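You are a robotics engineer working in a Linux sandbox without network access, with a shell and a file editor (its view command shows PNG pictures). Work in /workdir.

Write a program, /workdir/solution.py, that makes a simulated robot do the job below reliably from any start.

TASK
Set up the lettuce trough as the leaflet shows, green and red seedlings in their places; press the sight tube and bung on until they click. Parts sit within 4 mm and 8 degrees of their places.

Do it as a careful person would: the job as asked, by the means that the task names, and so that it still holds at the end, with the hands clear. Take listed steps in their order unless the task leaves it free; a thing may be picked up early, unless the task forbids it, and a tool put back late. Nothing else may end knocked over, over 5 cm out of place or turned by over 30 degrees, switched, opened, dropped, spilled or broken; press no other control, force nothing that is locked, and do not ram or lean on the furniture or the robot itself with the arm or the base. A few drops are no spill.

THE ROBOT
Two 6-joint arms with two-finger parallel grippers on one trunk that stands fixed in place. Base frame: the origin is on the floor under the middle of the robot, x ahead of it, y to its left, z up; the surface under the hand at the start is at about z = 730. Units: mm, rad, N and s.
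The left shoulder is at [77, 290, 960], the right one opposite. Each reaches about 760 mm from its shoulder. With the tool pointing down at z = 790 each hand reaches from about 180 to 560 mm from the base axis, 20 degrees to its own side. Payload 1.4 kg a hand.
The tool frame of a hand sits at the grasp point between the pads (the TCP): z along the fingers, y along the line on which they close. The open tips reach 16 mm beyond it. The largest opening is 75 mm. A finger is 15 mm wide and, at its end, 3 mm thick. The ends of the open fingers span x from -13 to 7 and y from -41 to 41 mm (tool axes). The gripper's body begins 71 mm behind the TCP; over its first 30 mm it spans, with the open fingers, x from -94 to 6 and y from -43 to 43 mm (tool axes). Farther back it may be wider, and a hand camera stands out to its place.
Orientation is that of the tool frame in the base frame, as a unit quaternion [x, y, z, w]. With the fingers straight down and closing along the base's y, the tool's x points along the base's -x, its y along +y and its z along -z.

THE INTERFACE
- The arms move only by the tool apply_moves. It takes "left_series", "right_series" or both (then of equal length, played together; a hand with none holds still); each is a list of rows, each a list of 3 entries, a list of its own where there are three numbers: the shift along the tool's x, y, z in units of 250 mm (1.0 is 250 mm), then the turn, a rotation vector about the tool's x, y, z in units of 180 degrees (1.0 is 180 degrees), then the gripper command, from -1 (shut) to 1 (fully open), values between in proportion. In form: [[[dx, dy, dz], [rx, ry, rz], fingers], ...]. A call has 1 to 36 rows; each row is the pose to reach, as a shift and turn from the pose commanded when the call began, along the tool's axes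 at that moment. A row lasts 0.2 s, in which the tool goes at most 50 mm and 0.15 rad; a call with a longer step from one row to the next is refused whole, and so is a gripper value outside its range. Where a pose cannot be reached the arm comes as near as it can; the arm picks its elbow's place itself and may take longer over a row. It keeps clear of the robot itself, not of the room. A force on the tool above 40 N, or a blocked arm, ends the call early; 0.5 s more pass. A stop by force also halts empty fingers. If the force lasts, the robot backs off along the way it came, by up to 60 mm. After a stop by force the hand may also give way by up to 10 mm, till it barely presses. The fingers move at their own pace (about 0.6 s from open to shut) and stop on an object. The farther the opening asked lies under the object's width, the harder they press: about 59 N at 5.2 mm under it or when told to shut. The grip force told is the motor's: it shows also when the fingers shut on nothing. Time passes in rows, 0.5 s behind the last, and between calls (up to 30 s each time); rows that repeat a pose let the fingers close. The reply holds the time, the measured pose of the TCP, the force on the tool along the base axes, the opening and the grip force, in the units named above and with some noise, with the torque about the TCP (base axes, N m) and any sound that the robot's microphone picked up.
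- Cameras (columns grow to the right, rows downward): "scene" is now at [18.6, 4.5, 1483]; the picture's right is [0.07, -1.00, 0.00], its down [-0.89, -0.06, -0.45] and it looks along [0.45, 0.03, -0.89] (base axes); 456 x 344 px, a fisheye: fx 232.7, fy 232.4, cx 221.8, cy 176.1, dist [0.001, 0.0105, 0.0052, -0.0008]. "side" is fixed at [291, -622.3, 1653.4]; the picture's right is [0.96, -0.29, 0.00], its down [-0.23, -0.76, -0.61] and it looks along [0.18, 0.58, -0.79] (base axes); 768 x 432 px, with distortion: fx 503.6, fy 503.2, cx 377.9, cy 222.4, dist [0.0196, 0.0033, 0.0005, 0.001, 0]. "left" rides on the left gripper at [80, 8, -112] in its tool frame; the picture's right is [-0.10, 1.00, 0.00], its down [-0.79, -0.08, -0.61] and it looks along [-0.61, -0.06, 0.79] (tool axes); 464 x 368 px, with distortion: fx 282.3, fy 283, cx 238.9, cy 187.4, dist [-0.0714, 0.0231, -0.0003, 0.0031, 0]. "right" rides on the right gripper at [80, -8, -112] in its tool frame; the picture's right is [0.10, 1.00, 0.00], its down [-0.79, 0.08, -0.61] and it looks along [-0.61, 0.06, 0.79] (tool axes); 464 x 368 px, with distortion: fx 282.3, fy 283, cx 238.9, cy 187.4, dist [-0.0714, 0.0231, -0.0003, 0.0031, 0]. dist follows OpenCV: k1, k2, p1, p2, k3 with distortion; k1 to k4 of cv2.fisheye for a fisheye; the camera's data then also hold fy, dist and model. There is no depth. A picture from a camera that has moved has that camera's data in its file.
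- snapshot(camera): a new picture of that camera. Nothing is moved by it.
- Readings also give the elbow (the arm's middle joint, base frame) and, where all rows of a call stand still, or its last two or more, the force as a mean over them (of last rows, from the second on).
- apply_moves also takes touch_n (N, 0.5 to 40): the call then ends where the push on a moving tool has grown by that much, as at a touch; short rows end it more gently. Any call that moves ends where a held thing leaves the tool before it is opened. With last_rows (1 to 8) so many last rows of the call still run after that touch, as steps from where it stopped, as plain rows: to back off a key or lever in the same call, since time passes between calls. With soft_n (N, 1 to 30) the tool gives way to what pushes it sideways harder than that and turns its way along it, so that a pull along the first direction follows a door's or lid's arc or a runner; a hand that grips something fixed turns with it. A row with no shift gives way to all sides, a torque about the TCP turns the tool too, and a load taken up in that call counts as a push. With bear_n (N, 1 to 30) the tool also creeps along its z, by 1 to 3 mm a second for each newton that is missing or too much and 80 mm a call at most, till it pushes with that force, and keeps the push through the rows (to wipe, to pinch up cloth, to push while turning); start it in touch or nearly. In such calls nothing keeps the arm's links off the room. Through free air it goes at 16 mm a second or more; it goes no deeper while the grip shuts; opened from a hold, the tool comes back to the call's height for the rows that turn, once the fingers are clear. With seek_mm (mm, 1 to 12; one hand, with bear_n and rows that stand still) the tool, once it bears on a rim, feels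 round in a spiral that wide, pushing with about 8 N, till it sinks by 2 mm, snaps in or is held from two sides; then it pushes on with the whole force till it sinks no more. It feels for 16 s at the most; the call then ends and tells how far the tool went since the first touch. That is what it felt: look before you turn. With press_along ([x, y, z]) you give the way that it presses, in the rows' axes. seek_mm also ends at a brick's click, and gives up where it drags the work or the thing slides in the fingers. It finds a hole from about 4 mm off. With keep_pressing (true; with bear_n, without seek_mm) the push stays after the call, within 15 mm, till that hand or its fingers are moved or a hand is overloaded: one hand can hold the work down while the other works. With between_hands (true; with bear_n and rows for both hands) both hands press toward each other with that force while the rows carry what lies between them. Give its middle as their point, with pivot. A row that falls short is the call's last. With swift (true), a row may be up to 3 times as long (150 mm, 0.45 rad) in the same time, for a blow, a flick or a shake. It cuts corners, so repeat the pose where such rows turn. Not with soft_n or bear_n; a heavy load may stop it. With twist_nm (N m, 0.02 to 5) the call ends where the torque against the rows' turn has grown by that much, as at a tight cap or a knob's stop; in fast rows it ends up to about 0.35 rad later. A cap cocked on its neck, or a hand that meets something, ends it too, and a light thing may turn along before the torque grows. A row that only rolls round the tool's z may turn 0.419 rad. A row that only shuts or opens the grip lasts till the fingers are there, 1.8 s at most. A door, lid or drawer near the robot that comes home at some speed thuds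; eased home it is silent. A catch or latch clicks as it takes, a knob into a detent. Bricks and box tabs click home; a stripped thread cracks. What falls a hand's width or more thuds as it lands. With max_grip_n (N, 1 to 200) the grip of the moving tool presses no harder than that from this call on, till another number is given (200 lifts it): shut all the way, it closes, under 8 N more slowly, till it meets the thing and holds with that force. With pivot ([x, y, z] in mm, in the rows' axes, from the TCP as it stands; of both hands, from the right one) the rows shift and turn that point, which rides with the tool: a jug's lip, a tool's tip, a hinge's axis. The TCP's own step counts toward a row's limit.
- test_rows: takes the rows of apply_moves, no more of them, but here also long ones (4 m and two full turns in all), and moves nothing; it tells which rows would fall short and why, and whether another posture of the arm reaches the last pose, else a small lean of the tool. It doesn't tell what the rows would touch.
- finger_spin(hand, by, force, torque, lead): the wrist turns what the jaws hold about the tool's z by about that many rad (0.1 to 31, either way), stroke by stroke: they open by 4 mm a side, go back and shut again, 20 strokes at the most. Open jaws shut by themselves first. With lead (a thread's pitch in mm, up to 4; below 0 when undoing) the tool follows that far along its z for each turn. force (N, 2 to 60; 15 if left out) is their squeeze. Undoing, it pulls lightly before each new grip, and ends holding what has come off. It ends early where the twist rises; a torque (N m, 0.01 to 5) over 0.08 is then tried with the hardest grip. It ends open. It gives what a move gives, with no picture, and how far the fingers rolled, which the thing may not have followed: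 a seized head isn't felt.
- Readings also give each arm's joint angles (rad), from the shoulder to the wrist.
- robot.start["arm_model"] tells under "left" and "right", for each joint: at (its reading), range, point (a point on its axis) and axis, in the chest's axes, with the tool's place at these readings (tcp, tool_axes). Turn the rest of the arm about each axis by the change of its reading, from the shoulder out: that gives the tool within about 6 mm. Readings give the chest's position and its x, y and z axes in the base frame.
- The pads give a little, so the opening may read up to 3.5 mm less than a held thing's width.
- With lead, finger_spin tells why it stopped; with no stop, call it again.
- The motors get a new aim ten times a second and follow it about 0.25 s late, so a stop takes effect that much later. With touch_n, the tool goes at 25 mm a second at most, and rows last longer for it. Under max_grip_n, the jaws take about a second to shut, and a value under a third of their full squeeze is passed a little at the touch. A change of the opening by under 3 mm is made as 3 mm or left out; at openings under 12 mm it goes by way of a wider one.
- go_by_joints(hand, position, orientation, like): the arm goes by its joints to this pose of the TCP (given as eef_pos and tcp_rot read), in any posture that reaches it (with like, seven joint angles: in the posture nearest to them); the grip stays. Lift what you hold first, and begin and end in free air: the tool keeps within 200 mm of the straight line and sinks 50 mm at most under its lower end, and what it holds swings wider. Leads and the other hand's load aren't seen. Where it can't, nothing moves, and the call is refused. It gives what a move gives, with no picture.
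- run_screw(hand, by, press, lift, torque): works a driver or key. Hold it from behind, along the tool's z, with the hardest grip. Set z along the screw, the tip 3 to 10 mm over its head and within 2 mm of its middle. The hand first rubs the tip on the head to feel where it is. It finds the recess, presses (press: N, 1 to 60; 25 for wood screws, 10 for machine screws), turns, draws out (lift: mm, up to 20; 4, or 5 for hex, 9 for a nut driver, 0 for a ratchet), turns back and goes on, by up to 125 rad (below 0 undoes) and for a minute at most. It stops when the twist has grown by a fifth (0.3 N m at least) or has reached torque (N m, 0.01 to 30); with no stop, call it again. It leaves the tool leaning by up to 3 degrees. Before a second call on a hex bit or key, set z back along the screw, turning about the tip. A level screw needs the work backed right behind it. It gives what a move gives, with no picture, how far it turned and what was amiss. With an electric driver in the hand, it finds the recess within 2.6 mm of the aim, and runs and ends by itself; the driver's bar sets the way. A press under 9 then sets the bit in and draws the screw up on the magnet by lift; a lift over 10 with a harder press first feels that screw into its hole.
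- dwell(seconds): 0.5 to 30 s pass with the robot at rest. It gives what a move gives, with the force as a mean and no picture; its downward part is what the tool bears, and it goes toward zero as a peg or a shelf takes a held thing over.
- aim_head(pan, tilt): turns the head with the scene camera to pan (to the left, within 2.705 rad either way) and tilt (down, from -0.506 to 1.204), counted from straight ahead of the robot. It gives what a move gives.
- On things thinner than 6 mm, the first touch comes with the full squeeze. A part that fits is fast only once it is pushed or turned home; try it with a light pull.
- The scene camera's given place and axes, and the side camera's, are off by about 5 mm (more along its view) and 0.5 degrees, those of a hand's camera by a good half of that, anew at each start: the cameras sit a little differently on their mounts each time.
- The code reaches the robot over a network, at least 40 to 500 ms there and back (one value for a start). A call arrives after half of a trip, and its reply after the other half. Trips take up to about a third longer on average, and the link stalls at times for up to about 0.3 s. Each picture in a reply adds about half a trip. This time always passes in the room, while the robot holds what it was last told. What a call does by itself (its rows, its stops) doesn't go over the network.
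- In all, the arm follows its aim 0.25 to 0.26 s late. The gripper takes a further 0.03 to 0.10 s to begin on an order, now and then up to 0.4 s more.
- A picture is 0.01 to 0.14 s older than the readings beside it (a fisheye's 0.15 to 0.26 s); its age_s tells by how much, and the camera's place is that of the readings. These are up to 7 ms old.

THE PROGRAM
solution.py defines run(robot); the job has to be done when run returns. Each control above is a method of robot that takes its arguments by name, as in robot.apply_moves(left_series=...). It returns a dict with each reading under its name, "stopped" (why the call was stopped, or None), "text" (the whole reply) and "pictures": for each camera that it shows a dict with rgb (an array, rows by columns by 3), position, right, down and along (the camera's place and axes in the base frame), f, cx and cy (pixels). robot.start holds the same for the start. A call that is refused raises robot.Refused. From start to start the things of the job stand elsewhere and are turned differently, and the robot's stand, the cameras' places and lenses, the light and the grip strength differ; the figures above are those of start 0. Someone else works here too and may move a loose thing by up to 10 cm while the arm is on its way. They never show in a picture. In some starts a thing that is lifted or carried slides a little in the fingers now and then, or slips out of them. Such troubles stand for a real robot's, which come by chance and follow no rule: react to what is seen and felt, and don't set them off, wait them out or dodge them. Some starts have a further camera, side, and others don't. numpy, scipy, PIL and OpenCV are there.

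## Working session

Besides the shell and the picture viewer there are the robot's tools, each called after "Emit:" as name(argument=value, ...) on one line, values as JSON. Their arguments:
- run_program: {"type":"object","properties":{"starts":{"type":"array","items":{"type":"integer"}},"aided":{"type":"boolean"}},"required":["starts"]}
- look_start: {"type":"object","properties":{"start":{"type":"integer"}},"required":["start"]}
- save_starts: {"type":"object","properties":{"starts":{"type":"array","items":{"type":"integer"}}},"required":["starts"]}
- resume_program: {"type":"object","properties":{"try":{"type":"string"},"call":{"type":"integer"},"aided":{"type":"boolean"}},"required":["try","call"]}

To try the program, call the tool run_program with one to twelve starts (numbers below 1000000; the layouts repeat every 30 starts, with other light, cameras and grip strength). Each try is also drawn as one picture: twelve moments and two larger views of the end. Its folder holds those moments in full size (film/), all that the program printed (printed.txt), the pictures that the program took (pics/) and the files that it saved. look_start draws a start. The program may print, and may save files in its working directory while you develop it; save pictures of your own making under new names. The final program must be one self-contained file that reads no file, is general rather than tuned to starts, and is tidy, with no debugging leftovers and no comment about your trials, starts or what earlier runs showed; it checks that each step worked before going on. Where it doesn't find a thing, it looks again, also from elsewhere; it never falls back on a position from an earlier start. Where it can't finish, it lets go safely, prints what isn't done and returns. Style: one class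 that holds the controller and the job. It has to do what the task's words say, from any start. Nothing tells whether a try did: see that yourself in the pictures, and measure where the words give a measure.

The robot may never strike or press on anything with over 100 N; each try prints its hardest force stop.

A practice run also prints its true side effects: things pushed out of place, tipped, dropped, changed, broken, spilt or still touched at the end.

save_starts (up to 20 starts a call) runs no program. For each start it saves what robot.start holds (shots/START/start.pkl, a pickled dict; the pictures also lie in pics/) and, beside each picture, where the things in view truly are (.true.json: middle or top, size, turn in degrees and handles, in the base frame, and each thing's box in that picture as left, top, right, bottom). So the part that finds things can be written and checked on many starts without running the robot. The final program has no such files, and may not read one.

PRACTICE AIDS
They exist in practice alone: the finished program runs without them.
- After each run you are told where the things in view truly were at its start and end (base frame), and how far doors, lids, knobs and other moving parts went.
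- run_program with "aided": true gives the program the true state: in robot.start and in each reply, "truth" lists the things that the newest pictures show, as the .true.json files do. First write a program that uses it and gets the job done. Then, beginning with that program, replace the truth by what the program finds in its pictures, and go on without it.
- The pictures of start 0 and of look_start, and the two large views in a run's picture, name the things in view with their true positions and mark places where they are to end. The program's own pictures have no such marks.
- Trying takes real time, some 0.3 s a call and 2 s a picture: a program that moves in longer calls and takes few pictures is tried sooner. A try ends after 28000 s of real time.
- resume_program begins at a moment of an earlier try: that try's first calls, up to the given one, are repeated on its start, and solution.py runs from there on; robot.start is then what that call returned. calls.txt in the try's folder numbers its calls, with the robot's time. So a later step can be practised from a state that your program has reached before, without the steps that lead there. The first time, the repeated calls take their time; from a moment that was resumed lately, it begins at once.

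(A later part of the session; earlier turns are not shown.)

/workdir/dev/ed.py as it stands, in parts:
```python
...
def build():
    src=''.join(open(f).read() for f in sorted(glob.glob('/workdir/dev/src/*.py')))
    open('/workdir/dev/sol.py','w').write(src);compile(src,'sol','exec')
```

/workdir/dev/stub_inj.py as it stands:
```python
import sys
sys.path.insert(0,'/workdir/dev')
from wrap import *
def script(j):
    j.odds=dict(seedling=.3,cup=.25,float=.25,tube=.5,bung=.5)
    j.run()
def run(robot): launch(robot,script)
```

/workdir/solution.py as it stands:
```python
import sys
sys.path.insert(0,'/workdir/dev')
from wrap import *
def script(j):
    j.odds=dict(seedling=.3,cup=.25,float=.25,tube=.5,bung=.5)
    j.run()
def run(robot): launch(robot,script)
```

```bash
cd /workdir; cat dev/src/40_move.py
```

```text
    # ---- Moving

    def note(self, reply):
        self.reading = reply
        self.snapped |= any(line.startswith("heard") and ("snap" in line or "click" in line)
                            for line in reply["text"].splitlines())
        for arm in (self.left, self.right):
            axes = Rotation.from_quat(reply[arm.side + "_tcp_rot"]).as_matrix()
            rough = np.array(reply[arm.side + "_joint angles"])[JOINTS]
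            arm.joints = backward(arm, pose(reply[arm.side + "_eef_pos"], axes), rough)[0]
            arm.width, arm.squeeze = reply[arm.side + "_gripper_width"], reply[arm.side + "_grasp_force"]

    def send(self, arm, commands, **options):
        """Runs through commanded tool poses, one a row where the steps allow. False if the call was stopped."""
        poses = []
        for start, end in zip([arm.command] + commands, commands):
            distance, angle = apart(start, end)
            count = 1 + int(max(distance / 48, angle / 0.145))
            poses += [between(start, end, (k + 1) / count) for k in range(count)]
        while poses:
            steps = [inverse(arm.command) @ place for place in poses[:36]]
            rows = [[(step[:3, 3] / 250).tolist(), (rotvec(step[:3, :3]) / np.pi).tolist(),
                     2 * arm.opening / WIDEST - 1] for step in steps]
            self.note(self.robot.apply_moves(**{arm.side + "_series": rows}, **options))
            if self.reading["stopped"]:
                for either in (self.left, self.right):
                    either.command = forward(either, either.joints)[0]
                return False
            arm.command, poses = poses[len(steps) - 1], poses[36:]
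        return True

    def joints_for(self, arm, place, near):
        """The readings at which the hand truly is at this place, or None where it doesn't reach."""
        goal = inverse(self.foot(arm)) @ place @ inverse(nudge(self.state[arm.tool_errors]))
        true, miss = backward(arm, goal, near)
        joints = true - (self.joint_terms(arm, near, np.zeros(6)) * self.state[arm.joint_errors]).sum(0)
        joints = true - (self.joint_terms(arm, joints, np.zeros(6)) * self.state[arm.joint_errors]).sum(0)
        inside = (joints > arm.lowest + 0.05).all() and (joints < arm.highest - 0.05).all()
        return joints if miss < 0.5 and inside and joints[2] > STRAIGHTEST_ELBOW else None

    def tool_at(self, arm, joints):
        """Where the hand truly is at these readings."""
        true = joints + (self.joint_terms(arm, joints, np.zeros(6)) * self.state[arm.joint_errors]).sum(0)
        return self.foot(arm) @ forward(arm, true)[0] @ nudge(self.state[arm.tool_errors])

    def reaches(self, arm, place):
        return self.joints_for(arm, place, MID_POSTURE) is not None

    def within_reach(self, arm, place, near):
        """The joints for this place, which is drawn toward the shoulder as far as it takes to reach it."""
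        inward = 4 * unit((arm.points[1] - place[:3, 3]) * [1, 1, 0])
        for steps in range(40):
            joints = self.joints_for(arm, pose(steps * inward) @ place, near)
            if joints is not None:
                return joints
        raise RuntimeError(f"the {arm.side} hand can't reach {place[:3, 3].round()}")

    def follow(self, arm, path, push=None, **options):
        """Moves through joint readings. The commands lead by what friction takes, and ease off at the end.

        A push (N) is a force that the hand keeps up on the way; without one, the lags are learnt from the result.
        """
        anchor, lead, stroke, idle, commands = arm.joints, np.zeros(6), np.zeros(6), np.zeros(6), []
        middle, half = arm.lag.mean(0), (arm.lag[1] - arm.lag[0]) / 2
        force = np.array([0, 0, PARTS[arm.held.kind].weight if arm.held else 0]) + (0 if push is None else push)
        for joints in path:
            step = np.where(abs(joints - anchor) > 0.002, joints - anchor, 0)
            stroke = np.where((step != 0) & (step * lead <= 0), 0, stroke) + abs(step)
            anchor, lead, idle = anchor + step, np.where(step != 0, np.sign(step), lead), np.where(step != 0, 0, idle + 1)
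            tool, points, axes = forward(arm, joints)
            rest = joints + middle + np.cross(axes, carry(tool, FINGERTIP) - points) @ force / STIFFNESS
            commands.append(rest + lead * half)
        arm.way = np.where(lead == 0, arm.way, lead)
        if not self.send(arm, [forward(arm, joints)[0] for joints in commands + commands[-1:] * 2 + [rest]], **options):
            return False
        if push is None:
            clean, slots = (stroke > 0.9 * RUN_UP) & (idle < 2), ((lead > 0).astype(int), np.arange(6))
            arm.strokes[slots] += clean
            arm.lag[slots] += clean * np.clip(path[-1] - arm.joints, -0.015, 0.015) / np.minimum(arm.strokes[slots] + 3, 12)
        return True

    def settle(self, arm, goal):
        """Comes down on a place exactly: each joint that has to move ends on a stroke too long to stick in."""
        height = np.clip(self.place(arm)[2, 3] - goal[2, 3], 14, 70)
        above = self.within_reach(arm, raised(goal, height), arm.joints)
        end = self.within_reach(arm, goal, arm.joints)
        sinks, backlash = abs(end - above) > 0.004, self.state[arm.joint_errors[3]]
        way = np.sign(np.where(sinks, end - above, end - arm.joints))
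        right = ~sinks & (abs(end - arm.way * backlash - arm.joints) < 0.0012)
        end = np.where(right, arm.joints, end - way * backlash)
        start = np.where(right, end, end - way * np.maximum(abs(end - above), RUN_UP))
        path = [(arm.joints + start) / 2, start, start] + list(np.linspace(start, end, 3 + int(height / 14))[1:])
        return self.follow(arm, path)

    def slide(self, arm, goal, pace=12.0, push=None):
        """Moves the hand straight to a place, by pace (mm) a row."""
        start, path = self.place(arm), [arm.joints]
        count = 1 + int(apart(start, goal)[0] / pace)
        for k in range(count):
            path.append(self.within_reach(arm, between(start, goal, (k + 1) / count), path[-1]))
        way = np.where(abs(path[-1] - arm.joints) > 0.004, np.sign(path[-1] - arm.joints), arm.way)
        return self.follow(arm, [joints - way * self.state[arm.joint_errors[3]] for joints in path[1:]], push)

    def obstacles(self, *spared):
        return [(inverse(self.place(thing)), piece) for thing in self.known() if thing not in spared
                and not thing.parent.side for piece in thing.form.solids if thing is self.mat or not piece.hollow]

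    def clearance(self, obstacles, balls, place):
        """The least gap between balls that ride with a place and the bare table or the obstacles."""
        points = carry(place, balls[:, :3])
        gap = (points[:, 2] - balls[:, 3]).min() - self.place(self.table)[2, 3] + MAT_THICKNESS
        for into, piece in obstacles:
            if gap < 0:
                break
            local = carry(into, points)
            near = np.linalg.norm(local - piece.centre, axis=1) - balls[:, 3] < piece.radius + 25
            if near.any():
                gap = min(gap, (outside(piece, local[near]) - balls[near, 3]).min())
        return gap

    def route(self, arm, goal, margin):
        """Joints for a way up, across at the lowest height that is clear of everything, and down to goal."""
        start, obstacles, balls = self.place(arm), self.obstacles(), hand_cloud(max(arm.opening, arm.width))
        balls[:, 3] = np.maximum(balls[:, 3], 0)
        if arm.held:
            points = lattice(np.linspace(-82, 82, 15), np.linspace(-152, 152, 27), [0]) if arm.held is self.lid \
                else np.vstack([piece.points[::2] for piece in arm.held.form.solids])
            balls = np.vstack([balls, np.c_[carry(inverse(start) @ self.place(arm.held), points), np.zeros(len(points))]])
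        for level in min(start[2, 3], goal[2, 3]) + np.arange(0, 200, 10):
            rise, fall = (self.climb(arm, place, near, level) for place, near in ((start, arm.joints), (goal, MID_POSTURE)))
            ends = [self.tool_at(arm, joints[-1]) for joints in (rise, fall)]
            distance, angle = apart(*ends)
            count = 3 + int(max(distance / 26, angle / 0.08, abs(fall[-1] - rise[-1]).max() / 0.11))
            across = [rise[-1] + (fall[-1] - rise[-1]) * (1 - np.cos(phase)) / 2 for phase in np.linspace(0, np.pi, count)]
            if all(self.clearance(obstacles, balls, self.tool_at(arm, joints)) > margin for joints in across):
                break
        return rise[1:] + across + fall[::-1]

    def climb(self, arm, place, near, level):
        """Joints from a place straight up to a level, or as high as the arm gets."""
        height, path = max(level - place[2, 3], 0), [self.within_reach(arm, place, near)]
        with suppress(RuntimeError):
            for up in np.linspace(0, height, 2 + int(height / 20))[1:]:
                path.append(self.within_reach(arm, raised(place, up), path[-1]))
        return path

    def travel(self, arm, goal):
        """Goes to a place; after a stop, by a higher way. It ends early where the part in the hand is gone."""
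        for margin in (30, 40, 55, 55):
            if self.follow(arm, self.route(arm, goal, margin)) or arm.held and not self.grips(arm, PARTS[arm.held.kind]):
                return
        raise RuntimeError(f"the way of the {arm.side} hand is blocked")

    def set_fingers(self, arm, opening, grip=200):
        arm.opening = opening
        return self.send(arm, [arm.command] * 2, max_grip_n=grip)

    def arms_for(self, point):
        """Both arms, first the one that is better placed for this point."""
        return (self.left, self.right) if point[1] > -100 else (self.right, self.left)

    def bearing(self, arm, point):
        return np.arctan2(*(point[:2] - arm.points[0, :2])[::-1])

    def viewpoint(self, arm, point, distance, slope, yaw=None):
        """The place of the hand from which its camera sees a point just below the fingertips."""
        axes = hand_axes(self.bearing(arm, point) if yaw is None else yaw, 1.1 - slope)
        return pose(point - axes @ (arm.camera.base[:3, 3] + distance * np.array([-0.45, 0, 0.89])), axes)

    def rest_place(self, arm):
        return pose([260, arm.sign * 450, self.place(self.table)[2, 3] + 240], hand_axes(0, 0))

    def park(self, arm):
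        if apart(self.place(arm), self.rest_place(arm))[0] > 60:
            self.travel(arm, self.rest_place(arm))

    def wake(self):
        """Takes both hands out of the head's view; going by joints also makes their commanded poses known."""
        for arm in (self.left, self.right):
            arm.command = self.rest_place(arm)
            self.note(self.robot.go_by_joints(hand=arm.side, position=arm.command[:3, 3].tolist(),
                                              orientation=Rotation.from_matrix(arm.command[:3, :3]).as_quat().tolist()))
            self.look(arm.camera)
```

```bash
cd /workdir; cat dev/src/50_job.py; cat dev/ev.sh dev/pl.sh dev/rs.sh dev/ed.py
```

```text
    # ---- Finding, taking and placing

    def survey(self):
        """Looks with the head for the large things and for parts not yet seen; if need be, it is aimed elsewhere."""
        for arm in (self.left, self.right):
            self.park(arm)
        for pan, tilt in ((0, 0.95), (0.3, 0.8), (-0.3, 1.1)):
            self.note(self.robot.aim_head(pan=pan, tilt=tilt))
            view = self.look(self.head)
            self.spot_large(view)
            if not (self.mat.lost or self.trough.lost or self.lid.lost):
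                break
        for kind in SMALL_PARTS:
            if not any(thing.seen for thing in self.all_of(kind)) and self.head.mat_tone is not None:
                self.adopt_parts(view, kind, self.guess_parts(view, kind), 0.5)

    def overlook(self, point, turn):
        """Looks down on a point with a hand's camera, as steeply as its arm allows and turned off the arm's line."""
        arm, other = self.arms_for(point - [0, 100, 0])
        yaw = self.bearing(arm, point) + turn
        point = np.clip(self.support(point)[1] + rot([0, 0, yaw]) @ [50, 0, 0], [330, -420, 0], [680, 420, np.inf])
        places = [self.viewpoint(arm, point, 330, slope, yaw) for slope in (1.25, 1.1, 0.95, 0.8)]
        self.park(other)
        arm.opening = WIDEST
        self.travel(arm, next((place for place in places if self.reaches(arm, place)), places[-1]))
        return self.look(arm.camera)

    def search(self, everywhere):
        """Looks for what is newly lost: for parts where they were last seen and, if asked, all over the table."""
        if self.mat.lost or self.trough.lost or self.lid.lost:
            self.survey()
        for kind in SMALL_PARTS:
            wanted = [thing for thing in self.all_of(kind) if thing.lost and not thing.sought]
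            points = [self.place(thing)[:3, 3] + [ahead, 0, 0] for ahead in (10, 70) for thing in wanted if thing.seen]
            points += [np.array([x, sign * y, 0]) for x, y in SEARCH_POINTS for sign in (-1, 1) if everywhere]
            for point in points:
                if any(thing.lost for thing in wanted) and not self.trough.lost:
                    self.search_at(point, kind)
            for thing in wanted:
                thing.sought = True

    def search_at(self, point, kind):
        """Looks round a point with a hand's camera; what that suggests is checked from another side."""
        self.glance = -self.glance
        guesses = self.guess_parts(self.overlook(point, self.glance), kind)
        if guesses:
            view = self.overlook(guesses[0][1][:3, 3], -self.glance)
            self.adopt_parts(view, kind, self.sweep(view, kind, guesses, 4, 1), 0.25)

    def holds(self, arm, kind, place, tilt):
        """Places of the hand that hold a part standing at this place, the most natural first."""
        point = carry(place, [0, 0, PARTS[kind].bite])
        yaws = [heading(place)] if kind == "lid" else self.bearing(arm, point) + TURNS
        return [pose(point - hand_axes(yaw, tilt) @ FINGERTIP, hand_axes(yaw, tilt)) for yaw in yaws]

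    def roomiest(self, arm, places, opening, obstacles, lift):
        """Of the places that the hand reaches, also lifted, the one with most room and a bent elbow: (merit, place)."""
        best, balls = (-100, None), hand_cloud(opening)
        for rank, place in enumerate(places):
            merit = min(self.clearance(obstacles, balls, place), 14) - 0.6 * rank
            if merit > best[0]:
                joints = [self.joints_for(arm, raised(place, up), MID_POSTURE) for up in (0, lift)]
                if joints[0] is not None and joints[1] is not None:
                    merit -= 12 * max(EASY_ELBOW - joints[0][2], 0)
                    best = max(best, (merit, place), key=lambda pair: pair[0])
        return best

    def plan_hold(self, arm, thing, seat):
        """The place of the hand, in the part's frame, that suits both where it stands and its seat."""
        part, obstacles, best = PARTS[thing.kind], self.obstacles(thing), (-12, None)
        for tilt in np.radians(np.arange(20, 61, 3)):
            cost = 6 * tilt + 40 * max(tilt - 0.8, 0)
            merit, hold = self.roomiest(arm, self.holds(arm, thing.kind, self.place(thing), tilt),
                                        min(part.width + 24, WIDEST), obstacles, part.hover)
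            if merit - cost > best[0]:
                merit = min(merit, self.roomiest(arm, self.holds(arm, thing.kind, seat, tilt),
                                                 part.width + 10, obstacles, 50)[0])
                if merit - cost > best[0]:
                    best = merit - cost, inverse(self.place(thing)) @ hold
        return best[1]

    def offset(self, arm, goal):
        """How far the hand is from goal: ahead, sideways and up."""
        return rot([0, 0, -heading(goal)]) @ (self.place(arm)[:3, 3] - goal[:3, 3])

    def close_in(self, arm, thing, hold, cameras):
        """Brings the open fingers round a part, looking on the way. False if it isn't where it was thought to be."""
        part, planned = PARTS[thing.kind], self.place(thing)
        narrow, play = arm.opening - part.width < 16, 2.5 if self.fallen(thing) else part.play
        self.travel(arm, raised(planned @ hold, part.hover))
        for ease in np.arange(0, 2, 0.2):
            for camera in cameras:
                self.look(camera)
            if thing.lost or apart(planned, self.place(thing))[0] > 15:
                return False
            goal = self.place(thing) @ hold
            ahead, aside, up = self.offset(arm, goal)
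            if max(abs(ahead) - 3, abs(aside) - 3.5, abs(up) - play) < ease:
                return True
            if not narrow:
                self.settle(arm, goal)
            elif up < 12 or up > 35 and abs(aside) < 1.2 + ease / 2:
                self.slide(arm, goal)
            else:
                self.settle(arm, raised(goal, part.hover))
        return False

    def grips(self, arm, part):
        return arm.squeeze > 1 and max(part.width - 6, 2) < arm.width < part.width + 4

    def grip(self, arm, part):
        """Closes the fingers on a part; on a soft one from just outside, by the shortest stroke that they make."""
        if part.grip:
            self.set_fingers(arm, 0, part.grip)
        else:
            self.set_fingers(arm, part.width + 0.8)
            for _ in range(2):
                if not self.grips(arm, part):
                    self.set_fingers(arm, arm.width - 2.5)
        return self.grips(arm, part)

    def fetch(self, arm, thing, hold, cameras, colour=None):
        """Takes a part and lifts it a little. False if it isn't in the hand after that."""
        part = PARTS[thing.kind]
        opening = arm.opening = min(part.width + 24, WIDEST)
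        if not self.close_in(arm, thing, hold, cameras) or self.unlike(thing, colour) > 0:
            return False
        if not self.grip(arm, part):
            self.set_fingers(arm, opening)
            self.lose(thing)
            return False
        hand, place = self.place(arm), self.place(thing)
        aside = (inverse(hand) @ place @ [0, 0, part.bite, 1])[1]
        place = pose(-aside * hand[:3, 1]) @ place
        self.assume(thing, arm, place, [1.2, 0.5, 1.2, 0.012, 0.03, 0.012], inverse(place) @ hand)
        arm.held, arm.hold, arm.origin = thing, hold, place
        self.slide(arm, raised(hand, 30), 8, np.zeros(3) if thing is self.lid else None)
        return self.still_held(arm, cameras)

    def still_held(self, arm, cameras):
        thing = arm.held
        for camera in cameras:
            self.look(camera)
        if self.grips(arm, PARTS[thing.kind]) and not thing.lost:
            return True
        self.assume(thing, self.table, self.place(thing), [0] * 6)
        self.lose(thing)
        arm.held = None
        return False

    def hand_for(self, arm, seat, yaw=None):
        """The place of the hand that puts what it holds on seat; a round part is turned so that the hand has that yaw.

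        A part that has come to lean in the fingers is righted as far as the arm's reach allows.
        """
        hold = inverse(self.place(arm.held)) @ self.place(arm)
        turned = seat @ pose(axes=rot([0, 0, 0 if yaw is None else yaw - heading(seat @ hold)]))
        places = [turned @ pose(axes=between(np.eye(4), arm.hold @ inverse(hold), share)[:3, :3]) @ hold
                  for share in (0, 0.25, 0.5, 0.75, 1)]
        return next((place for place in places if self.reaches(arm, place)), places[0])

    def choose_yaw(self, arm, place):
        yaws = self.bearing(arm, place[:3, 3]) + TURNS
        places = [self.hand_for(arm, place, yaw) for yaw in yaws]
        best = self.roomiest(arm, places, arm.width + 10, self.obstacles(), 40)[1]
        return heading(places[0] if best is None else best)

    def seat_place(self, seat, height=0.0):
        return self.place(seat.parent) @ pose(seat.spot + [0, 0, height])

    def misfit(self, thing, seat):
        """How far a part's foot is beside and above its seat, and how much it leans."""
        there = inverse(self.seat_place(seat)) @ self.place(thing)
        return np.hypot(*there[:2, 3]), there[2, 3], lean(there)

    def rub_in(self, arm, seat, yaw):
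        """Spirals the held part in on its seat under a light push, so that it drops in where it fits."""
        height, path = self.misfit(arm.held, seat)[1] - 1, [arm.joints]
        for share in np.linspace(0, 1, 33):
            reach, angle = 5.5 * min(0.5 + 8 * share, 1.1 * (1 - share)), 8 * np.pi * share
            place = self.seat_place(seat, height) @ pose([reach * np.cos(angle), reach * np.sin(angle), 0])
            path.append(self.within_reach(arm, self.hand_for(arm, place, yaw), path[-1]))
        self.follow(arm, path[1:], np.array([0, 0, -2.0]))

    def lower(self, arm, seat, yaw, cameras):
        """Lines the held part up and lowers it into its opening. False if it doesn't get in, or fell."""
        part, last, tries = PARTS[seat.kind], None, 0
        for _ in range(14):
            if not self.still_held(arm, cameras) or self.trough.lost:
                return False
            beside, above, _ = self.misfit(arm.held, seat)
            # A part that is let go above its seat is held so that the fingertips stay clear of the opening.
            bite = carry(inverse(self.place(arm.held)) @ self.place(arm), FINGERTIP)[2]
            release = part.release and part.release + part.bite - bite
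            if beside < 5 and -5 < above - release < part.drop:
                return True
            inside = beside < 5 and above < part.entry - 3.5
            if last == "down" and not part.release and above < part.entry + 4:
                last = "rub"
                self.rub_in(arm, seat, yaw)
            elif inside and (last, seat.kind) != ("rub", "lid") or last in (None, "over") and \
                    beside < part.tolerance + 0.3 * tries and above < part.entry + 16:
                last, tries = "down", 0
                self.slide(arm, self.hand_for(arm, self.seat_place(seat, release), yaw), 7, np.zeros(3))
            else:
                last, tries = "over", tries + 1
                self.settle(arm, self.hand_for(arm, self.seat_place(seat, part.entry + 7), yaw))
        return False

    def press_home(self, arm):
        """Pushes the held part straight down, harder and harder, till it clicks."""
        joints, force, self.snapped = arm.joints, 0, False
        tool, points, axes = forward(arm, joints)
        give = np.cross(axes, carry(tool, FINGERTIP) - points) @ [0, 0, -1] / STIFFNESS
        for forces in PRESSES:
            force = forces[-1] * self.send(arm, [forward(arm, joints + give * force)[0] for force in forces])
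            if self.snapped or not force:
                break
        if force:
            self.send(arm, [forward(arm, joints + give * force)[0] for force in np.linspace(force, 0, 6)[1:]])
        return self.snapped

    def let_go(self, arm, thing, parent, place, sigmas):
        """Opens the fingers and lifts the hand clear; the part is then expected at this place, riding on parent."""
        part, arm.held, thing.lost = PARTS[thing.kind], None, False
        self.set_fingers(arm, min(part.width + 13, WIDEST), part.grip or 200)
        self.assume(thing, parent, place, sigmas)
        self.slide(arm, raised(self.place(arm), part.height - part.bite + 18))
        arm.opening = min(part.width + 30, WIDEST)

    def put_down(self, arm, place):
        """Sets the held part down on the table at this place."""
        thing, goal = arm.held, place @ arm.hold
        self.travel(arm, raised(goal, 30))
        if self.still_held(arm, [arm.camera]):
            self.settle(arm, raised(goal, 1))
            self.let_go(arm, thing, self.support(place[:3, 3])[0] if thing is not self.lid else self.table, place, [0] * 6)
            self.unsettle(thing)

    # ---- Standing up a part that has fallen over

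    def shifts(self, arm, kind, start, targets, obstacles, margin):
        """The holds and targets by which the arm can move a lying part, with that margin to all else."""
        part = PARTS[kind]
        balls, point = hand_cloud(min(part.width + 24, WIDEST)), carry(start, [0, 0, part.bite + 7])

        def fits(hand):
            return self.clearance(obstacles, balls, hand) > margin and \
                self.reaches(arm, hand) and self.reaches(arm, raised(hand, 60))

        for tilt in SIDE_TILTS:
            for axes in (hand_axes(heading(start), tilt), hand_axes(heading(start) + np.pi, tilt)):
                hand = pose(point - axes @ PAD, axes)
                if fits(hand):
                    hold = inverse(start) @ hand
                    yield from ((hold, target) for target in targets if fits(target @ hold))

    def plan_righting(self, arm, thing):
        """A hold on a fallen part and a free place where it then stands, or else lies so that it can be stood up."""
        obstacles, start = self.obstacles(thing), self.place(thing)
        spots = carry(self.place(self.mat), lattice((-230, -115, -75, -35, 5), arm.sign * np.array([220, 270, 320]), [0]))
        spots = np.array([self.support(spot)[1] for spot in spots])
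        room = np.min([outside(piece, carry(into, spots + [0, 0, 20]))
                       for into, piece in self.obstacles(thing, self.mat)], axis=0)
        spots = spots[np.argsort(0.3 * abs(spots[:, 0] - 470) - np.minimum(room, 130))[:4]]
        upright, lying = ([resting(thing.form, spot, self.bearing(arm, spot) + turn, pitch)
                           for spot in spots for turn in np.radians(np.arange(0, 360, 30))]
                          for pitch in (0, PARTS[thing.kind].lying))
        for margin in (12, 5):
            plan = next(self.shifts(arm, thing.kind, start, upright, obstacles, margin), None)
            if plan is None and any(self.shifts(arm, thing.kind, start, [start], obstacles, margin)):
                handy = [place for place in lying if any(self.shifts(arm, thing.kind, place, upright, obstacles, margin))]
                plan = next(self.shifts(arm, thing.kind, start, handy, obstacles, margin), None)
            if plan:
                return plan
        return None

    def stand_up(self, thing):
        """One attempt to stand a fallen part up, or to bring it nearer to that. False if there is no way."""
        arm, other = self.arms_for(self.place(thing)[:3, 3] - [0, 100, 0])
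        plan = self.plan_righting(arm, thing)
        if plan:
            self.park(other)
            if self.fetch(arm, thing, plan[0], [arm.camera]):
                self.put_down(arm, plan[1])
        return bool(plan)

    # ---- The job

    def unlike(self, thing, colour):
        """How much more a seedling's leaves have looked like another colour than this one."""
        return max(thing.votes.values()) - thing.votes[colour] if colour else 0

    def advance(self, seat):
        """Works on a seat with the handiest loose part, standing and near ones first. False if none can be taken."""
        loose = [thing for thing in self.all_of(seat.kind)
                 if not thing.lost and not thing.seated and self.unlike(thing, seat.colour) < 0.5]
        loose.sort(key=lambda thing: (self.unlike(thing, seat.colour), self.fallen(thing),
                                      self.misfit(thing, seat)[0] > 30, np.hypot(*self.place(thing)[:2, 3])))
        for thing in loose:
            try:
                if not (self.stand_up(thing) if self.fallen(thing) else self.install(seat, thing)):
                    continue
            except (RuntimeError, self.robot.Refused) as trouble:
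                print(f"trouble with a {seat.kind}: {trouble}")
            self.put_back()
            seat.tries += 1
            return True
        return False

    def put_back(self):
        """Returns what a hand still holds to where it was taken from."""
        for arm in (self.left, self.right):
            if arm.held:
                self.put_down(arm, arm.origin)

    def shows_seated(self, view, thing, seat):
        """Whether a picture shows the part in its seat. Of a planted seedling only the leaves show."""
        if seat.colour:
            return self.leaf_colours(view, thing).get(seat.colour, 0) > 0.22
        (count, match), (beside, above, tilt) = self.evidence(view.parts, thing), self.misfit(thing, seat)
        return count >= 8 and match > 0.5 and max(beside, abs(above)) < 5 and tilt < 0.13

    def sits_well(self, thing, seat, cameras):
        """Looks whether a part that was let go is in its seat; if that doesn't show, once more from above."""
        if seat.colour:
            thing.form = self.shapes["planted"]
        views = [self.look(camera) for camera in cameras]
        return any(self.shows_seated(view, thing, seat) for view in views) or not thing.lost and any(
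            self.shows_seated(self.overlook(self.seat_place(seat)[:3, 3], turn), thing, seat) for turn in (0, 0.4))

    def install(self, seat, thing):
        """One attempt to put a standing part in a seat. False if neither hand has a way to do it."""
        for arm in self.arms_for(self.place(thing)[:3, 3]):
            hold = self.plan_hold(arm, thing, self.seat_place(seat, PARTS[seat.kind].release))
            if hold is not None:
                self.transfer(seat, thing, arm, hold)
                return True
        return False

    def transfer(self, seat, thing, arm, hold):
        """Takes a part to its seat and checks it there; one that doesn't go in is kept in the hand."""
        part, other, cameras = PARTS[seat.kind], self.left if arm is self.right else self.right, [arm.camera]
        if thing is self.lid:
            other.opening, cameras = WIDEST, [other.camera, arm.camera]
            corner = carry(self.place(self.trough), [20, other.sign * 110, 70])
            self.travel(other, self.viewpoint(other, corner, 280, 0.6, -0.7 * other.sign))
        else:
            self.park(other)
        if not self.fetch(arm, thing, hold, cameras, seat.colour):
            return
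        for _ in range(3):
            if self.trough.lost:
                self.survey()
            yaw = None if thing is self.lid else self.choose_yaw(arm, self.seat_place(seat, part.release))
            self.travel(arm, self.hand_for(arm, self.seat_place(seat, max(part.entry + 12, 30)), yaw))
            needs_click = seat.kind in ("bung", "tube")
            home = self.lower(arm, seat, yaw, cameras) and (not needs_click or self.press_home(arm))
            # A part that has slipped out right over its seat may well have dropped into it.
            if home or not arm.held and self.misfit(thing, seat)[0] < 12:
                sigmas = [0.7, 0.7, 1, 0.004, 0.004, 0.004] if thing is self.lid else [1, 1, 1, 0.02, 0.02, 0]
                self.let_go(arm, thing, seat.parent, self.seat_place(seat), sigmas)
                if self.sits_well(thing, seat, cameras) and (home or not needs_click):
                    seat.thing, thing.seated = thing, True
                elif seat.colour:
                    self.lose(thing)
            if not arm.held:
                return

    def work(self):
        """Fills the seats in the leaflet's order; within one step, a seat that nothing can be done for waits."""
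        self.wake()
        self.search(True)
        for kind in PARTS:
            idle = 0
            while seats := [seat for seat in self.seats if seat.kind == kind and not seat.thing]:
                self.search(False)
                if self.trough.lost or not any(self.advance(seat) for seat in seats if seat.tries < 12):
                    idle += 1
                    if idle > 2:
                        return
                    for thing in self.all_of(kind):
                        if not thing.seated:
                            self.lose(thing)
                    self.search(True)

    def clear_hands(self):
        for arm in (self.left, self.right):
            if arm.held:
                self.set_fingers(arm, WIDEST)
                arm.held = None
            self.park(arm)

    def run(self):
        for stage in (self.work, self.put_back, self.clear_hands):
            try:
                stage()
            except (RuntimeError, self.robot.Refused) as trouble:
                print("stopped:", trouble)
        missing = [f"{seat.colour} {seat.kind}" if seat.colour else seat.kind for seat in self.seats if not seat.thing]
        print("not done: " + ", ".join(missing) if missing else "the trough is set up")

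#!/bin/bash
# ev.sh RUN from to : events only
./pl.sh $1 ${2:-0} ${3:-9999} ${4:-190} | grep -E "adopt|sweep|RIGHT|LOST|INJECT|FAILED|Error|not done|heard: thud|force|blocked|SUM"
#!/bin/bash
# pl.sh RUNDIRPREFIX from to
f=$(ls /workdir/runs/$1*/trace.txt)
awk -v a=$2 -v b=$3 '{if (match($0,/# ?[0-9]+/)) {n=substr($0,RSTART+1,RLENGTH-1)+0}; if (n>=a && n<=b && $1!="MARK") print}' $f | sed -e 's/ lag \[\[.*//' -e 's/ t[0-9]* / /' -e 's/  */ /g' | cut -c1-${4:-210}
#!/bin/bash
# rs.sh RUN/STATE 'python statements using j'
f=$(ls /workdir/runs/$1*.pkl)
cat > /workdir/solution.py <<E
import sys
sys.path.insert(0,'/workdir/dev')
from wrap import *
def script(j):
    ${2:-pass}
    j.run()
def run(robot): launch(robot,script,'$f')
E
echo $f
import glob
def sub(a,b,count=1):
    fs=[f for f in glob.glob('/workdir/dev/src/*.py') if a in open(f).read()]
    assert len(fs)==1,(len(fs),a[:80])
    s=open(fs[0]).read();assert count is None or s.count(a)==count,(s.count(a),a[:80])
    open(fs[0],'w').write(s.replace(a,b))
def method(name,text):
    """replace a whole method (or add after the marker)"""
    import re
    for f in glob.glob('/workdir/dev/src/*.py'):
        s=open(f).read();m=re.search(r'^    def %s\(.*?(?=^    def |^    # ----|^def |\Z)'%name,s,re.S|re.M)
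        if m: open(f,'w').write(s[:m.start()]+(text.strip('\n')+'\n\n' if text else '')+s[m.end():]);return
    raise KeyError(name)
def build():
    src=''.join(open(f).read() for f in sorted(glob.glob('/workdir/dev/src/*.py')))
    open('/workdir/dev/sol.py','w').write(src);compile(src,'sol','exec')
```

```bash
cd /workdir/dev; python3 -c "
from ed import *
build()"; cp stub_inj.py ../solution.py
```

```text
(no output)
```

Emit:
run_program(starts=[19,20,21,22,23,24], aided=true)

```text
start 19: the program ran to its end; ended at 279 s after 46 calls; force stops 0; side effects: none; picture: runs/047_start19/film.png
truly, at the start (base frame, mm): lettuce trough middle [482.0, 42.0, 773.0], turned -90.0 degrees; level float middle [639.0, -193.0, 783.0], turned -90.0 degrees; trough lid middle [656.0, 42.0, 755.0], turned -90.0 degrees; net cup middle [458.0, 276.0, 761.0], turned -90.0 degrees; green lettuce seedling middle [460.0, -269.0, 777.0], turned -90.0 degrees; net cup middle [458.0, 351.0, 761.0], turned -90.0 degrees; red lettuce seedling middle [459.0, -194.0, 777.0], turned -40.0 degrees; net cup middle [458.0, 426.0, 761.0], turned -90.0 degrees; green lettuce seedling middle [540.0, -268.0, 777.0], turned 10.0 degrees; net cup middle [538.0, 277.0, 761.0], turned -90.0 degrees; red lettuce seedling middle [460.0, -344.0, 777.0], turned 60.0 degrees; net cup middle [538.0, 352.0, 761.0], turned -90.0 degrees; green lettuce seedling middle [540.0, -343.0, 777.0], turned 110.0 degrees; net cup middle [538.0, 427.0, 761.0], turned -90.0 degrees; red lettuce seedling middle [539.0, -193.0, 777.0], turned 160.0 degrees; sight tube middle [640.0, -268.0, 762.0], turned -90.0 degrees
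truly, at the end (base frame, mm): lettuce trough middle [482.0, 42.0, 773.0], turned -90.0 degrees; level float middle [712.0, -199.0, 752.0], turned -96.0 degrees; trough lid middle [656.0, 42.0, 755.0], turned -90.0 degrees; net cup middle [458.0, 276.0, 761.0], turned -90.0 degrees; green lettuce seedling middle [460.0, -269.0, 777.0], turned -90.0 degrees; net cup middle [458.0, 351.0, 761.0], turned -90.0 degrees; red lettuce seedling middle [459.0, -194.0, 777.0], turned -40.0 degrees; net cup middle [458.0, 426.0, 761.0], turned -90.0 degrees; green lettuce seedling middle [540.0, -268.0, 777.0], turned 10.0 degrees; net cup middle [538.0, 277.0, 761.0], turned -90.0 degrees; red lettuce seedling middle [460.0, -344.0, 777.0], turned 60.0 degrees; net cup middle [538.0, 352.0, 761.0], turned -90.0 degrees; green lettuce seedling middle [540.0, -343.0, 777.0], turned 110.0 degrees; net cup middle [538.0, 427.0, 761.0], turned -90.0 degrees; red lettuce seedling middle [539.0, -193.0, 777.0], turned 160.0 degrees; sight tube middle [640.0, -268.0, 762.0], turned -90.0 degrees
not done: float, lid, cup, cup, cup, cup, cup, cup, red seedling, green seedling, green seedling, red seedling, red seedling, green seedling, bung, tu SUM lid 184.4/0 float1 128.4/90 cup6 317.0/0 red3 415.0/0 green3 345.2/0 tube1 197.7/0
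 real 633 sim 278 calls 46

start 20: the program ran to its end; ended at 606 s after 211 calls; force stops 0; side effects: none; picture: runs/047_start20/film.png
truly, at the start (base frame, mm): lettuce trough middle [488.0, 30.0, 773.0], turned -90.0 degrees; level float middle [645.0, -205.0, 783.0], turned -90.0 degrees; trough lid middle [662.0, 30.0, 755.0], turned -90.0 degrees; net cup middle [465.0, 265.0, 761.0], turned -90.0 degrees; green lettuce seedling middle [465.0, -280.0, 777.0], turned -90.0 degrees; net cup middle [465.0, 340.0, 761.0], turned -90.0 degrees; red lettuce seedling middle [465.0, -205.0, 777.0], turned -40.0 degrees; net cup middle [465.0, 415.0, 761.0], turned -90.0 degrees; green lettuce seedling middle [545.0, -280.0, 777.0], turned 10.0 degrees; net cup middle [545.0, 265.0, 761.0], turned -90.0 degrees; red lettuce seedling middle [465.0, -355.0, 777.0], turned 60.0 degrees; net cup middle [545.0, 340.0, 761.0], turned -90.0 degrees; green lettuce seedling middle [545.0, -355.0, 777.0], turned 110.0 degrees; net cup middle [545.0, 415.0, 761.0], turned -90.0 degrees; red lettuce seedling middle [545.0, -205.0, 777.0], turned 160.0 degrees; sight tube middle [645.0, -280.0, 762.0], turned -90.0 degrees
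truly, at the end (base frame, mm): lettuce trough middle [488.0, 30.0, 773.0], turned -90.0 degrees; level float middle [517.0, -89.0, 787.0], turned -77.0 degrees; trough lid middle [662.0, 30.0, 755.0], turned -90.0 degrees; net cup middle [465.0, 265.0, 761.0], turned -90.0 degrees; green lettuce seedling middle [465.0, -280.0, 777.0], turned -90.0 degrees; net cup middle [465.0, 340.0, 761.0], turned -90.0 degrees; red lettuce seedling middle [465.0, -205.0, 777.0], turned -40.0 degrees; net cup middle [465.0, 415.0, 761.0], turned -90.0 degrees; green lettuce seedling middle [545.0, -280.0, 777.0], turned 10.0 degrees; net cup middle [545.0, 265.0, 761.0], turned -90.0 degrees; red lettuce seedling middle [465.0, -355.0, 777.0], turned 60.0 degrees; net cup middle [545.0, 340.0, 761.0], turned -90.0 degrees; green lettuce seedling middle [545.0, -355.0, 777.0], turned 110.0 degrees; net cup middle [545.0, 415.0, 761.0], turned -90.0 degrees; red lettuce seedling middle [545.0, -205.0, 777.0], turned 160.0 degrees; sight tube middle [645.0, -280.0, 762.0], turned -90.0 degrees
not done: lid, cup, cup, cup, cup, cup, cup, red seedling, green seedling, green seedling, red seedling, red seedling, green seedling, bung, tube
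 SUM lid 184.4/0 float1 185.3/0 cup6 317.4/0 red3 414.8/0 green3 345.4/0 tube1 198.0/0
 real 664 sim 604 calls 211

start 21: the program ran to its end; ended at 841 s after 389 calls; force stops 0; side effects: none; picture: runs/047_start21/film.png
truly, at the start (base frame, mm): lettuce trough middle [474.0, 43.0, 773.0], turned -91.0 degrees; level float middle [627.0, -194.0, 783.0], turned -91.0 degrees; trough lid middle [648.0, 40.0, 755.0], turned -91.0 degrees; net cup middle [456.0, 279.0, 761.0], turned -91.0 degrees; green lettuce seedling middle [446.0, -266.0, 777.0], turned -91.0 degrees; net cup middle [457.0, 354.0, 761.0], turned -91.0 degrees; red lettuce seedling middle [447.0, -191.0, 777.0], turned -41.0 degrees; net cup middle [459.0, 429.0, 761.0], turned -91.0 degrees; green lettuce seedling middle [526.0, -268.0, 777.0], turned 9.0 degrees; net cup middle [536.0, 277.0, 761.0], turned -91.0 degrees; red lettuce seedling middle [444.0, -341.0, 777.0], turned 59.0 degrees; net cup middle [537.0, 352.0, 761.0], turned -91.0 degrees; green lettuce seedling middle [524.0, -343.0, 777.0], turned 109.0 degrees; net cup middle [539.0, 427.0, 761.0], turned -91.0 degrees; red lettuce seedling middle [527.0, -193.0, 777.0], turned 159.0 degrees; sight tube middle [626.0, -269.0, 762.0], turned -91.0 degrees
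truly, at the end (base frame, mm): lettuce trough middle [474.0, 44.0, 773.0], turned -91.0 degrees; level float middle [503.0, -74.0, 787.0], turned -75.0 degrees; trough lid middle [474.0, 44.0, 816.0], turned -91.0 degrees; net cup middle [516.0, -5.0, 798.0], turned -143.0 degrees; green lettuce seedling middle [519.0, 74.0, 818.0], turned -58.0 degrees; net cup middle [518.0, 74.0, 798.0], turned -166.0 degrees; red lettuce seedling middle [518.0, 149.0, 818.0], turned -13.0 degrees; net cup middle [429.0, -2.0, 798.0], turned -146.0 degrees; green lettuce seedling middle [428.0, -2.0, 818.0], turned 83.0 degrees; net cup middle [519.0, 150.0, 798.0], turned -118.0 degrees; red lettuce seedling middle [514.0, -5.0, 818.0], turned 97.0 degrees; net cup middle [431.0, 76.0, 798.0], turned -150.0 degrees; green lettuce seedling middle [431.0, 154.0, 818.0], turned 163.0 degrees; net cup middle [432.0, 154.0, 798.0], turned -127.0 degrees; red lettuce seedling middle [430.0, 77.0, 818.0], turned -171.0 degrees; sight tube middle [501.0, -74.0, 834.0], turned -68.0 degrees
SUM lid 0.0/0 float1 1.2/0 cup6 1.5/0 red3 3.2/0 green3 1.7/0 tube1 1.1/0
 real 1036 sim 841 calls 389

start 22: the program ran to its end; ended at 602 s after 317 calls; force stops 0; side effects: none; picture: runs/047_start22/film.png
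truly, at the start (base frame, mm): lettuce trough middle [476.0, 34.0, 773.0], turned -89.0 degrees; level float middle [637.0, -198.0, 783.0], turned -89.0 degrees; trough lid middle [650.0, 38.0, 755.0], turned -89.0 degrees; net cup middle [448.0, 269.0, 761.0], turned -89.0 degrees; green lettuce seedling middle [459.0, -276.0, 777.0], turned -89.0 degrees; net cup middle [446.0, 344.0, 761.0], turned -89.0 degrees; red lettuce seedling middle [457.0, -201.0, 777.0], turned -39.0 degrees; net cup middle [445.0, 419.0, 761.0], turned -89.0 degrees; green lettuce seedling middle [539.0, -275.0, 777.0], turned 11.0 degrees; net cup middle [528.0, 270.0, 761.0], turned -89.0 degrees; red lettuce seedling middle [461.0, -351.0, 777.0], turned 61.0 degrees; net cup middle [526.0, 345.0, 761.0], turned -89.0 degrees; green lettuce seedling middle [541.0, -350.0, 777.0], turned 111.0 degrees; net cup middle [525.0, 420.0, 761.0], turned -89.0 degrees; red lettuce seedling middle [537.0, -200.0, 777.0], turned 161.0 degrees; sight tube middle [639.0, -273.0, 762.0], turned -89.0 degrees
truly, at the end (base frame, mm): lettuce trough middle [475.0, 34.0, 773.0], turned -89.0 degrees; level float middle [506.0, -83.0, 787.0], turned -75.0 degrees; trough lid middle [474.0, 35.0, 816.0], turned -89.0 degrees; net cup middle [520.0, -12.0, 798.0], turned -142.0 degrees; green lettuce seedling middle [518.0, 66.0, 818.0], turned -54.0 degrees; net cup middle [518.0, 65.0, 798.0], turned -135.0 degrees; red lettuce seedling middle [516.0, 144.0, 818.0], turned -9.0 degrees; net cup middle [430.0, -13.0, 798.0], turned -147.0 degrees; green lettuce seedling middle [429.0, 144.0, 818.0], turned 59.0 degrees; net cup middle [516.0, 145.0, 798.0], turned -68.0 degrees; red lettuce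 seedling middle [431.0, 64.0, 818.0], turned 112.0 degrees; net cup middle [430.0, 65.0, 798.0], turned -139.0 degrees; green lettuce seedling middle [431.0, -13.0, 818.0], turned 154.0 degrees; net cup middle [428.0, 143.0, 798.0], turned -126.0 degrees; red lettuce seedling middle [520.0, -11.0, 818.0], turned -179.0 degrees; sight tube middle [507.0, -82.0, 834.0], turned -66.0 degrees
SUM lid 1.4/0 float1 0.5/0 cup6 1.3/0 red3 1.7/0 green3 2.0/0 tube1 1.1/0
 real 764 sim 602 calls 317

start 23: the program ran to its end; ended at 906 s after 417 calls; force stops 0; side effects: none; picture: runs/047_start23/film.png
truly, at the start (base frame, mm): lettuce trough middle [488.0, 30.0, 773.0], turned -90.0 degrees; level float middle [645.0, -205.0, 783.0], turned -90.0 degrees; trough lid middle [662.0, 30.0, 755.0], turned -90.0 degrees; net cup middle [465.0, 265.0, 761.0], turned -90.0 degrees; green lettuce seedling middle [465.0, -280.0, 777.0], turned -90.0 degrees; net cup middle [465.0, 340.0, 761.0], turned -90.0 degrees; red lettuce seedling middle [465.0, -205.0, 777.0], turned -40.0 degrees; net cup middle [465.0, 415.0, 761.0], turned -90.0 degrees; green lettuce seedling middle [545.0, -280.0, 777.0], turned 10.0 degrees; net cup middle [545.0, 265.0, 761.0], turned -90.0 degrees; red lettuce seedling middle [465.0, -355.0, 777.0], turned 60.0 degrees; net cup middle [545.0, 340.0, 761.0], turned -90.0 degrees; green lettuce seedling middle [545.0, -355.0, 777.0], turned 110.0 degrees; net cup middle [545.0, 415.0, 761.0], turned -90.0 degrees; red lettuce seedling middle [545.0, -205.0, 777.0], turned 160.0 degrees; sight tube middle [645.0, -280.0, 762.0], turned -90.0 degrees
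truly, at the end (base frame, mm): lettuce trough middle [488.0, 30.0, 773.0], turned -90.0 degrees; level float middle [518.0, -88.0, 787.0], turned -77.0 degrees; trough lid middle [487.0, 30.0, 816.0], turned -90.0 degrees; net cup middle [531.0, -18.0, 798.0], turned -141.0 degrees; green lettuce seedling middle [443.0, -17.0, 818.0], turned 21.0 degrees; net cup middle [531.0, 60.0, 798.0], turned -146.0 degrees; red lettuce seedling middle [531.0, 136.0, 818.0], turned -11.0 degrees; net cup middle [443.0, -19.0, 798.0], turned -146.0 degrees; green lettuce seedling middle [530.0, 60.0, 818.0], turned 33.0 degrees; net cup middle [530.0, 138.0, 798.0], turned -116.0 degrees; red lettuce seedling middle [444.0, 61.0, 818.0], turned 148.0 degrees; net cup middle [443.0, 59.0, 798.0], turned -138.0 degrees; green lettuce seedling middle [443.0, 138.0, 818.0], turned 177.0 degrees; net cup middle [443.0, 137.0, 798.0], turned -119.0 degrees; red lettuce seedling middle [532.0, -18.0, 818.0], turned 179.0 degrees; sight tube middle [639.0, -253.0, 751.0], turned -159.0 degrees
not done: tube
 SUM lid 1.0/0 float1 1.0/0 cup6 1.0/0 red3 2.0/0 green3 1.0/0 tube1 221.4/90
 real 1133 sim 906 calls 417

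start 24: the program ran to its end; ended at 1130 s after 526 calls; force stops 0; side effects: trough lid is still touched; picture: runs/047_start24/film.png
truly, at the start (base frame, mm): lettuce trough middle [481.0, 40.0, 773.0], turned -90.0 degrees; level float middle [639.0, -195.0, 783.0], turned -90.0 degrees; trough lid middle [655.0, 40.0, 755.0], turned -90.0 degrees; net cup middle [458.0, 275.0, 761.0], turned -90.0 degrees; green lettuce seedling middle [459.0, -270.0, 777.0], turned -90.0 degrees; net cup middle [458.0, 350.0, 761.0], turned -90.0 degrees; red lettuce seedling middle [459.0, -195.0, 777.0], turned -40.0 degrees; net cup middle [458.0, 425.0, 761.0], turned -90.0 degrees; green lettuce seedling middle [539.0, -270.0, 777.0], turned 10.0 degrees; net cup middle [538.0, 275.0, 761.0], turned -90.0 degrees; red lettuce seedling middle [459.0, -345.0, 777.0], turned 60.0 degrees; net cup middle [538.0, 350.0, 761.0], turned -90.0 degrees; green lettuce seedling middle [539.0, -345.0, 777.0], turned 110.0 degrees; net cup middle [538.0, 425.0, 761.0], turned -90.0 degrees; red lettuce seedling middle [539.0, -195.0, 777.0], turned 160.0 degrees; sight tube middle [639.0, -270.0, 762.0], turned -90.0 degrees
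truly, at the end (base frame, mm): lettuce trough middle [483.0, 39.0, 773.0], turned -90.0 degrees; level float middle [512.0, -79.0, 787.0], turned -74.0 degrees; trough lid middle [243.0, 477.0, 949.0], turned -89.0 degrees; net cup middle [458.0, 275.0, 761.0], turned -90.0 degrees; green lettuce seedling middle [459.0, -270.0, 777.0], turned -90.0 degrees; net cup middle [458.0, 350.0, 761.0], turned -90.0 degrees; red lettuce seedling middle [459.0, -195.0, 777.0], turned -40.0 degrees; net cup middle [458.0, 425.0, 761.0], turned -90.0 degrees; green lettuce seedling middle [539.0, -270.0, 777.0], turned 10.0 degrees; net cup middle [538.0, 275.0, 761.0], turned -90.0 degrees; red lettuce seedling middle [459.0, -345.0, 777.0], turned 60.0 degrees; net cup middle [538.0, 350.0, 761.0], turned -90.0 degrees; green lettuce seedling middle [539.0, -345.0, 777.0], turned 110.0 degrees; net cup middle [538.0, 425.0, 761.0], turned -90.0 degrees; red lettuce seedling middle [539.0, -195.0, 777.0], turned 160.0 degrees; sight tube middle [639.0, -270.0, 762.0], turned -90.0 degrees
not done: lid, cup, cup, cup, cup, cup, cup, red seedling, green seedling, green seedling, red seedling, red seedling, green seedling, bung, tube
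 SUM lid 516.8/44 float1 516.1/0 cup6 339.9/0 red3 812.0/0 green3 862.6/0 tube1 755.8/0
 real 2110 sim 1128 calls 526
```

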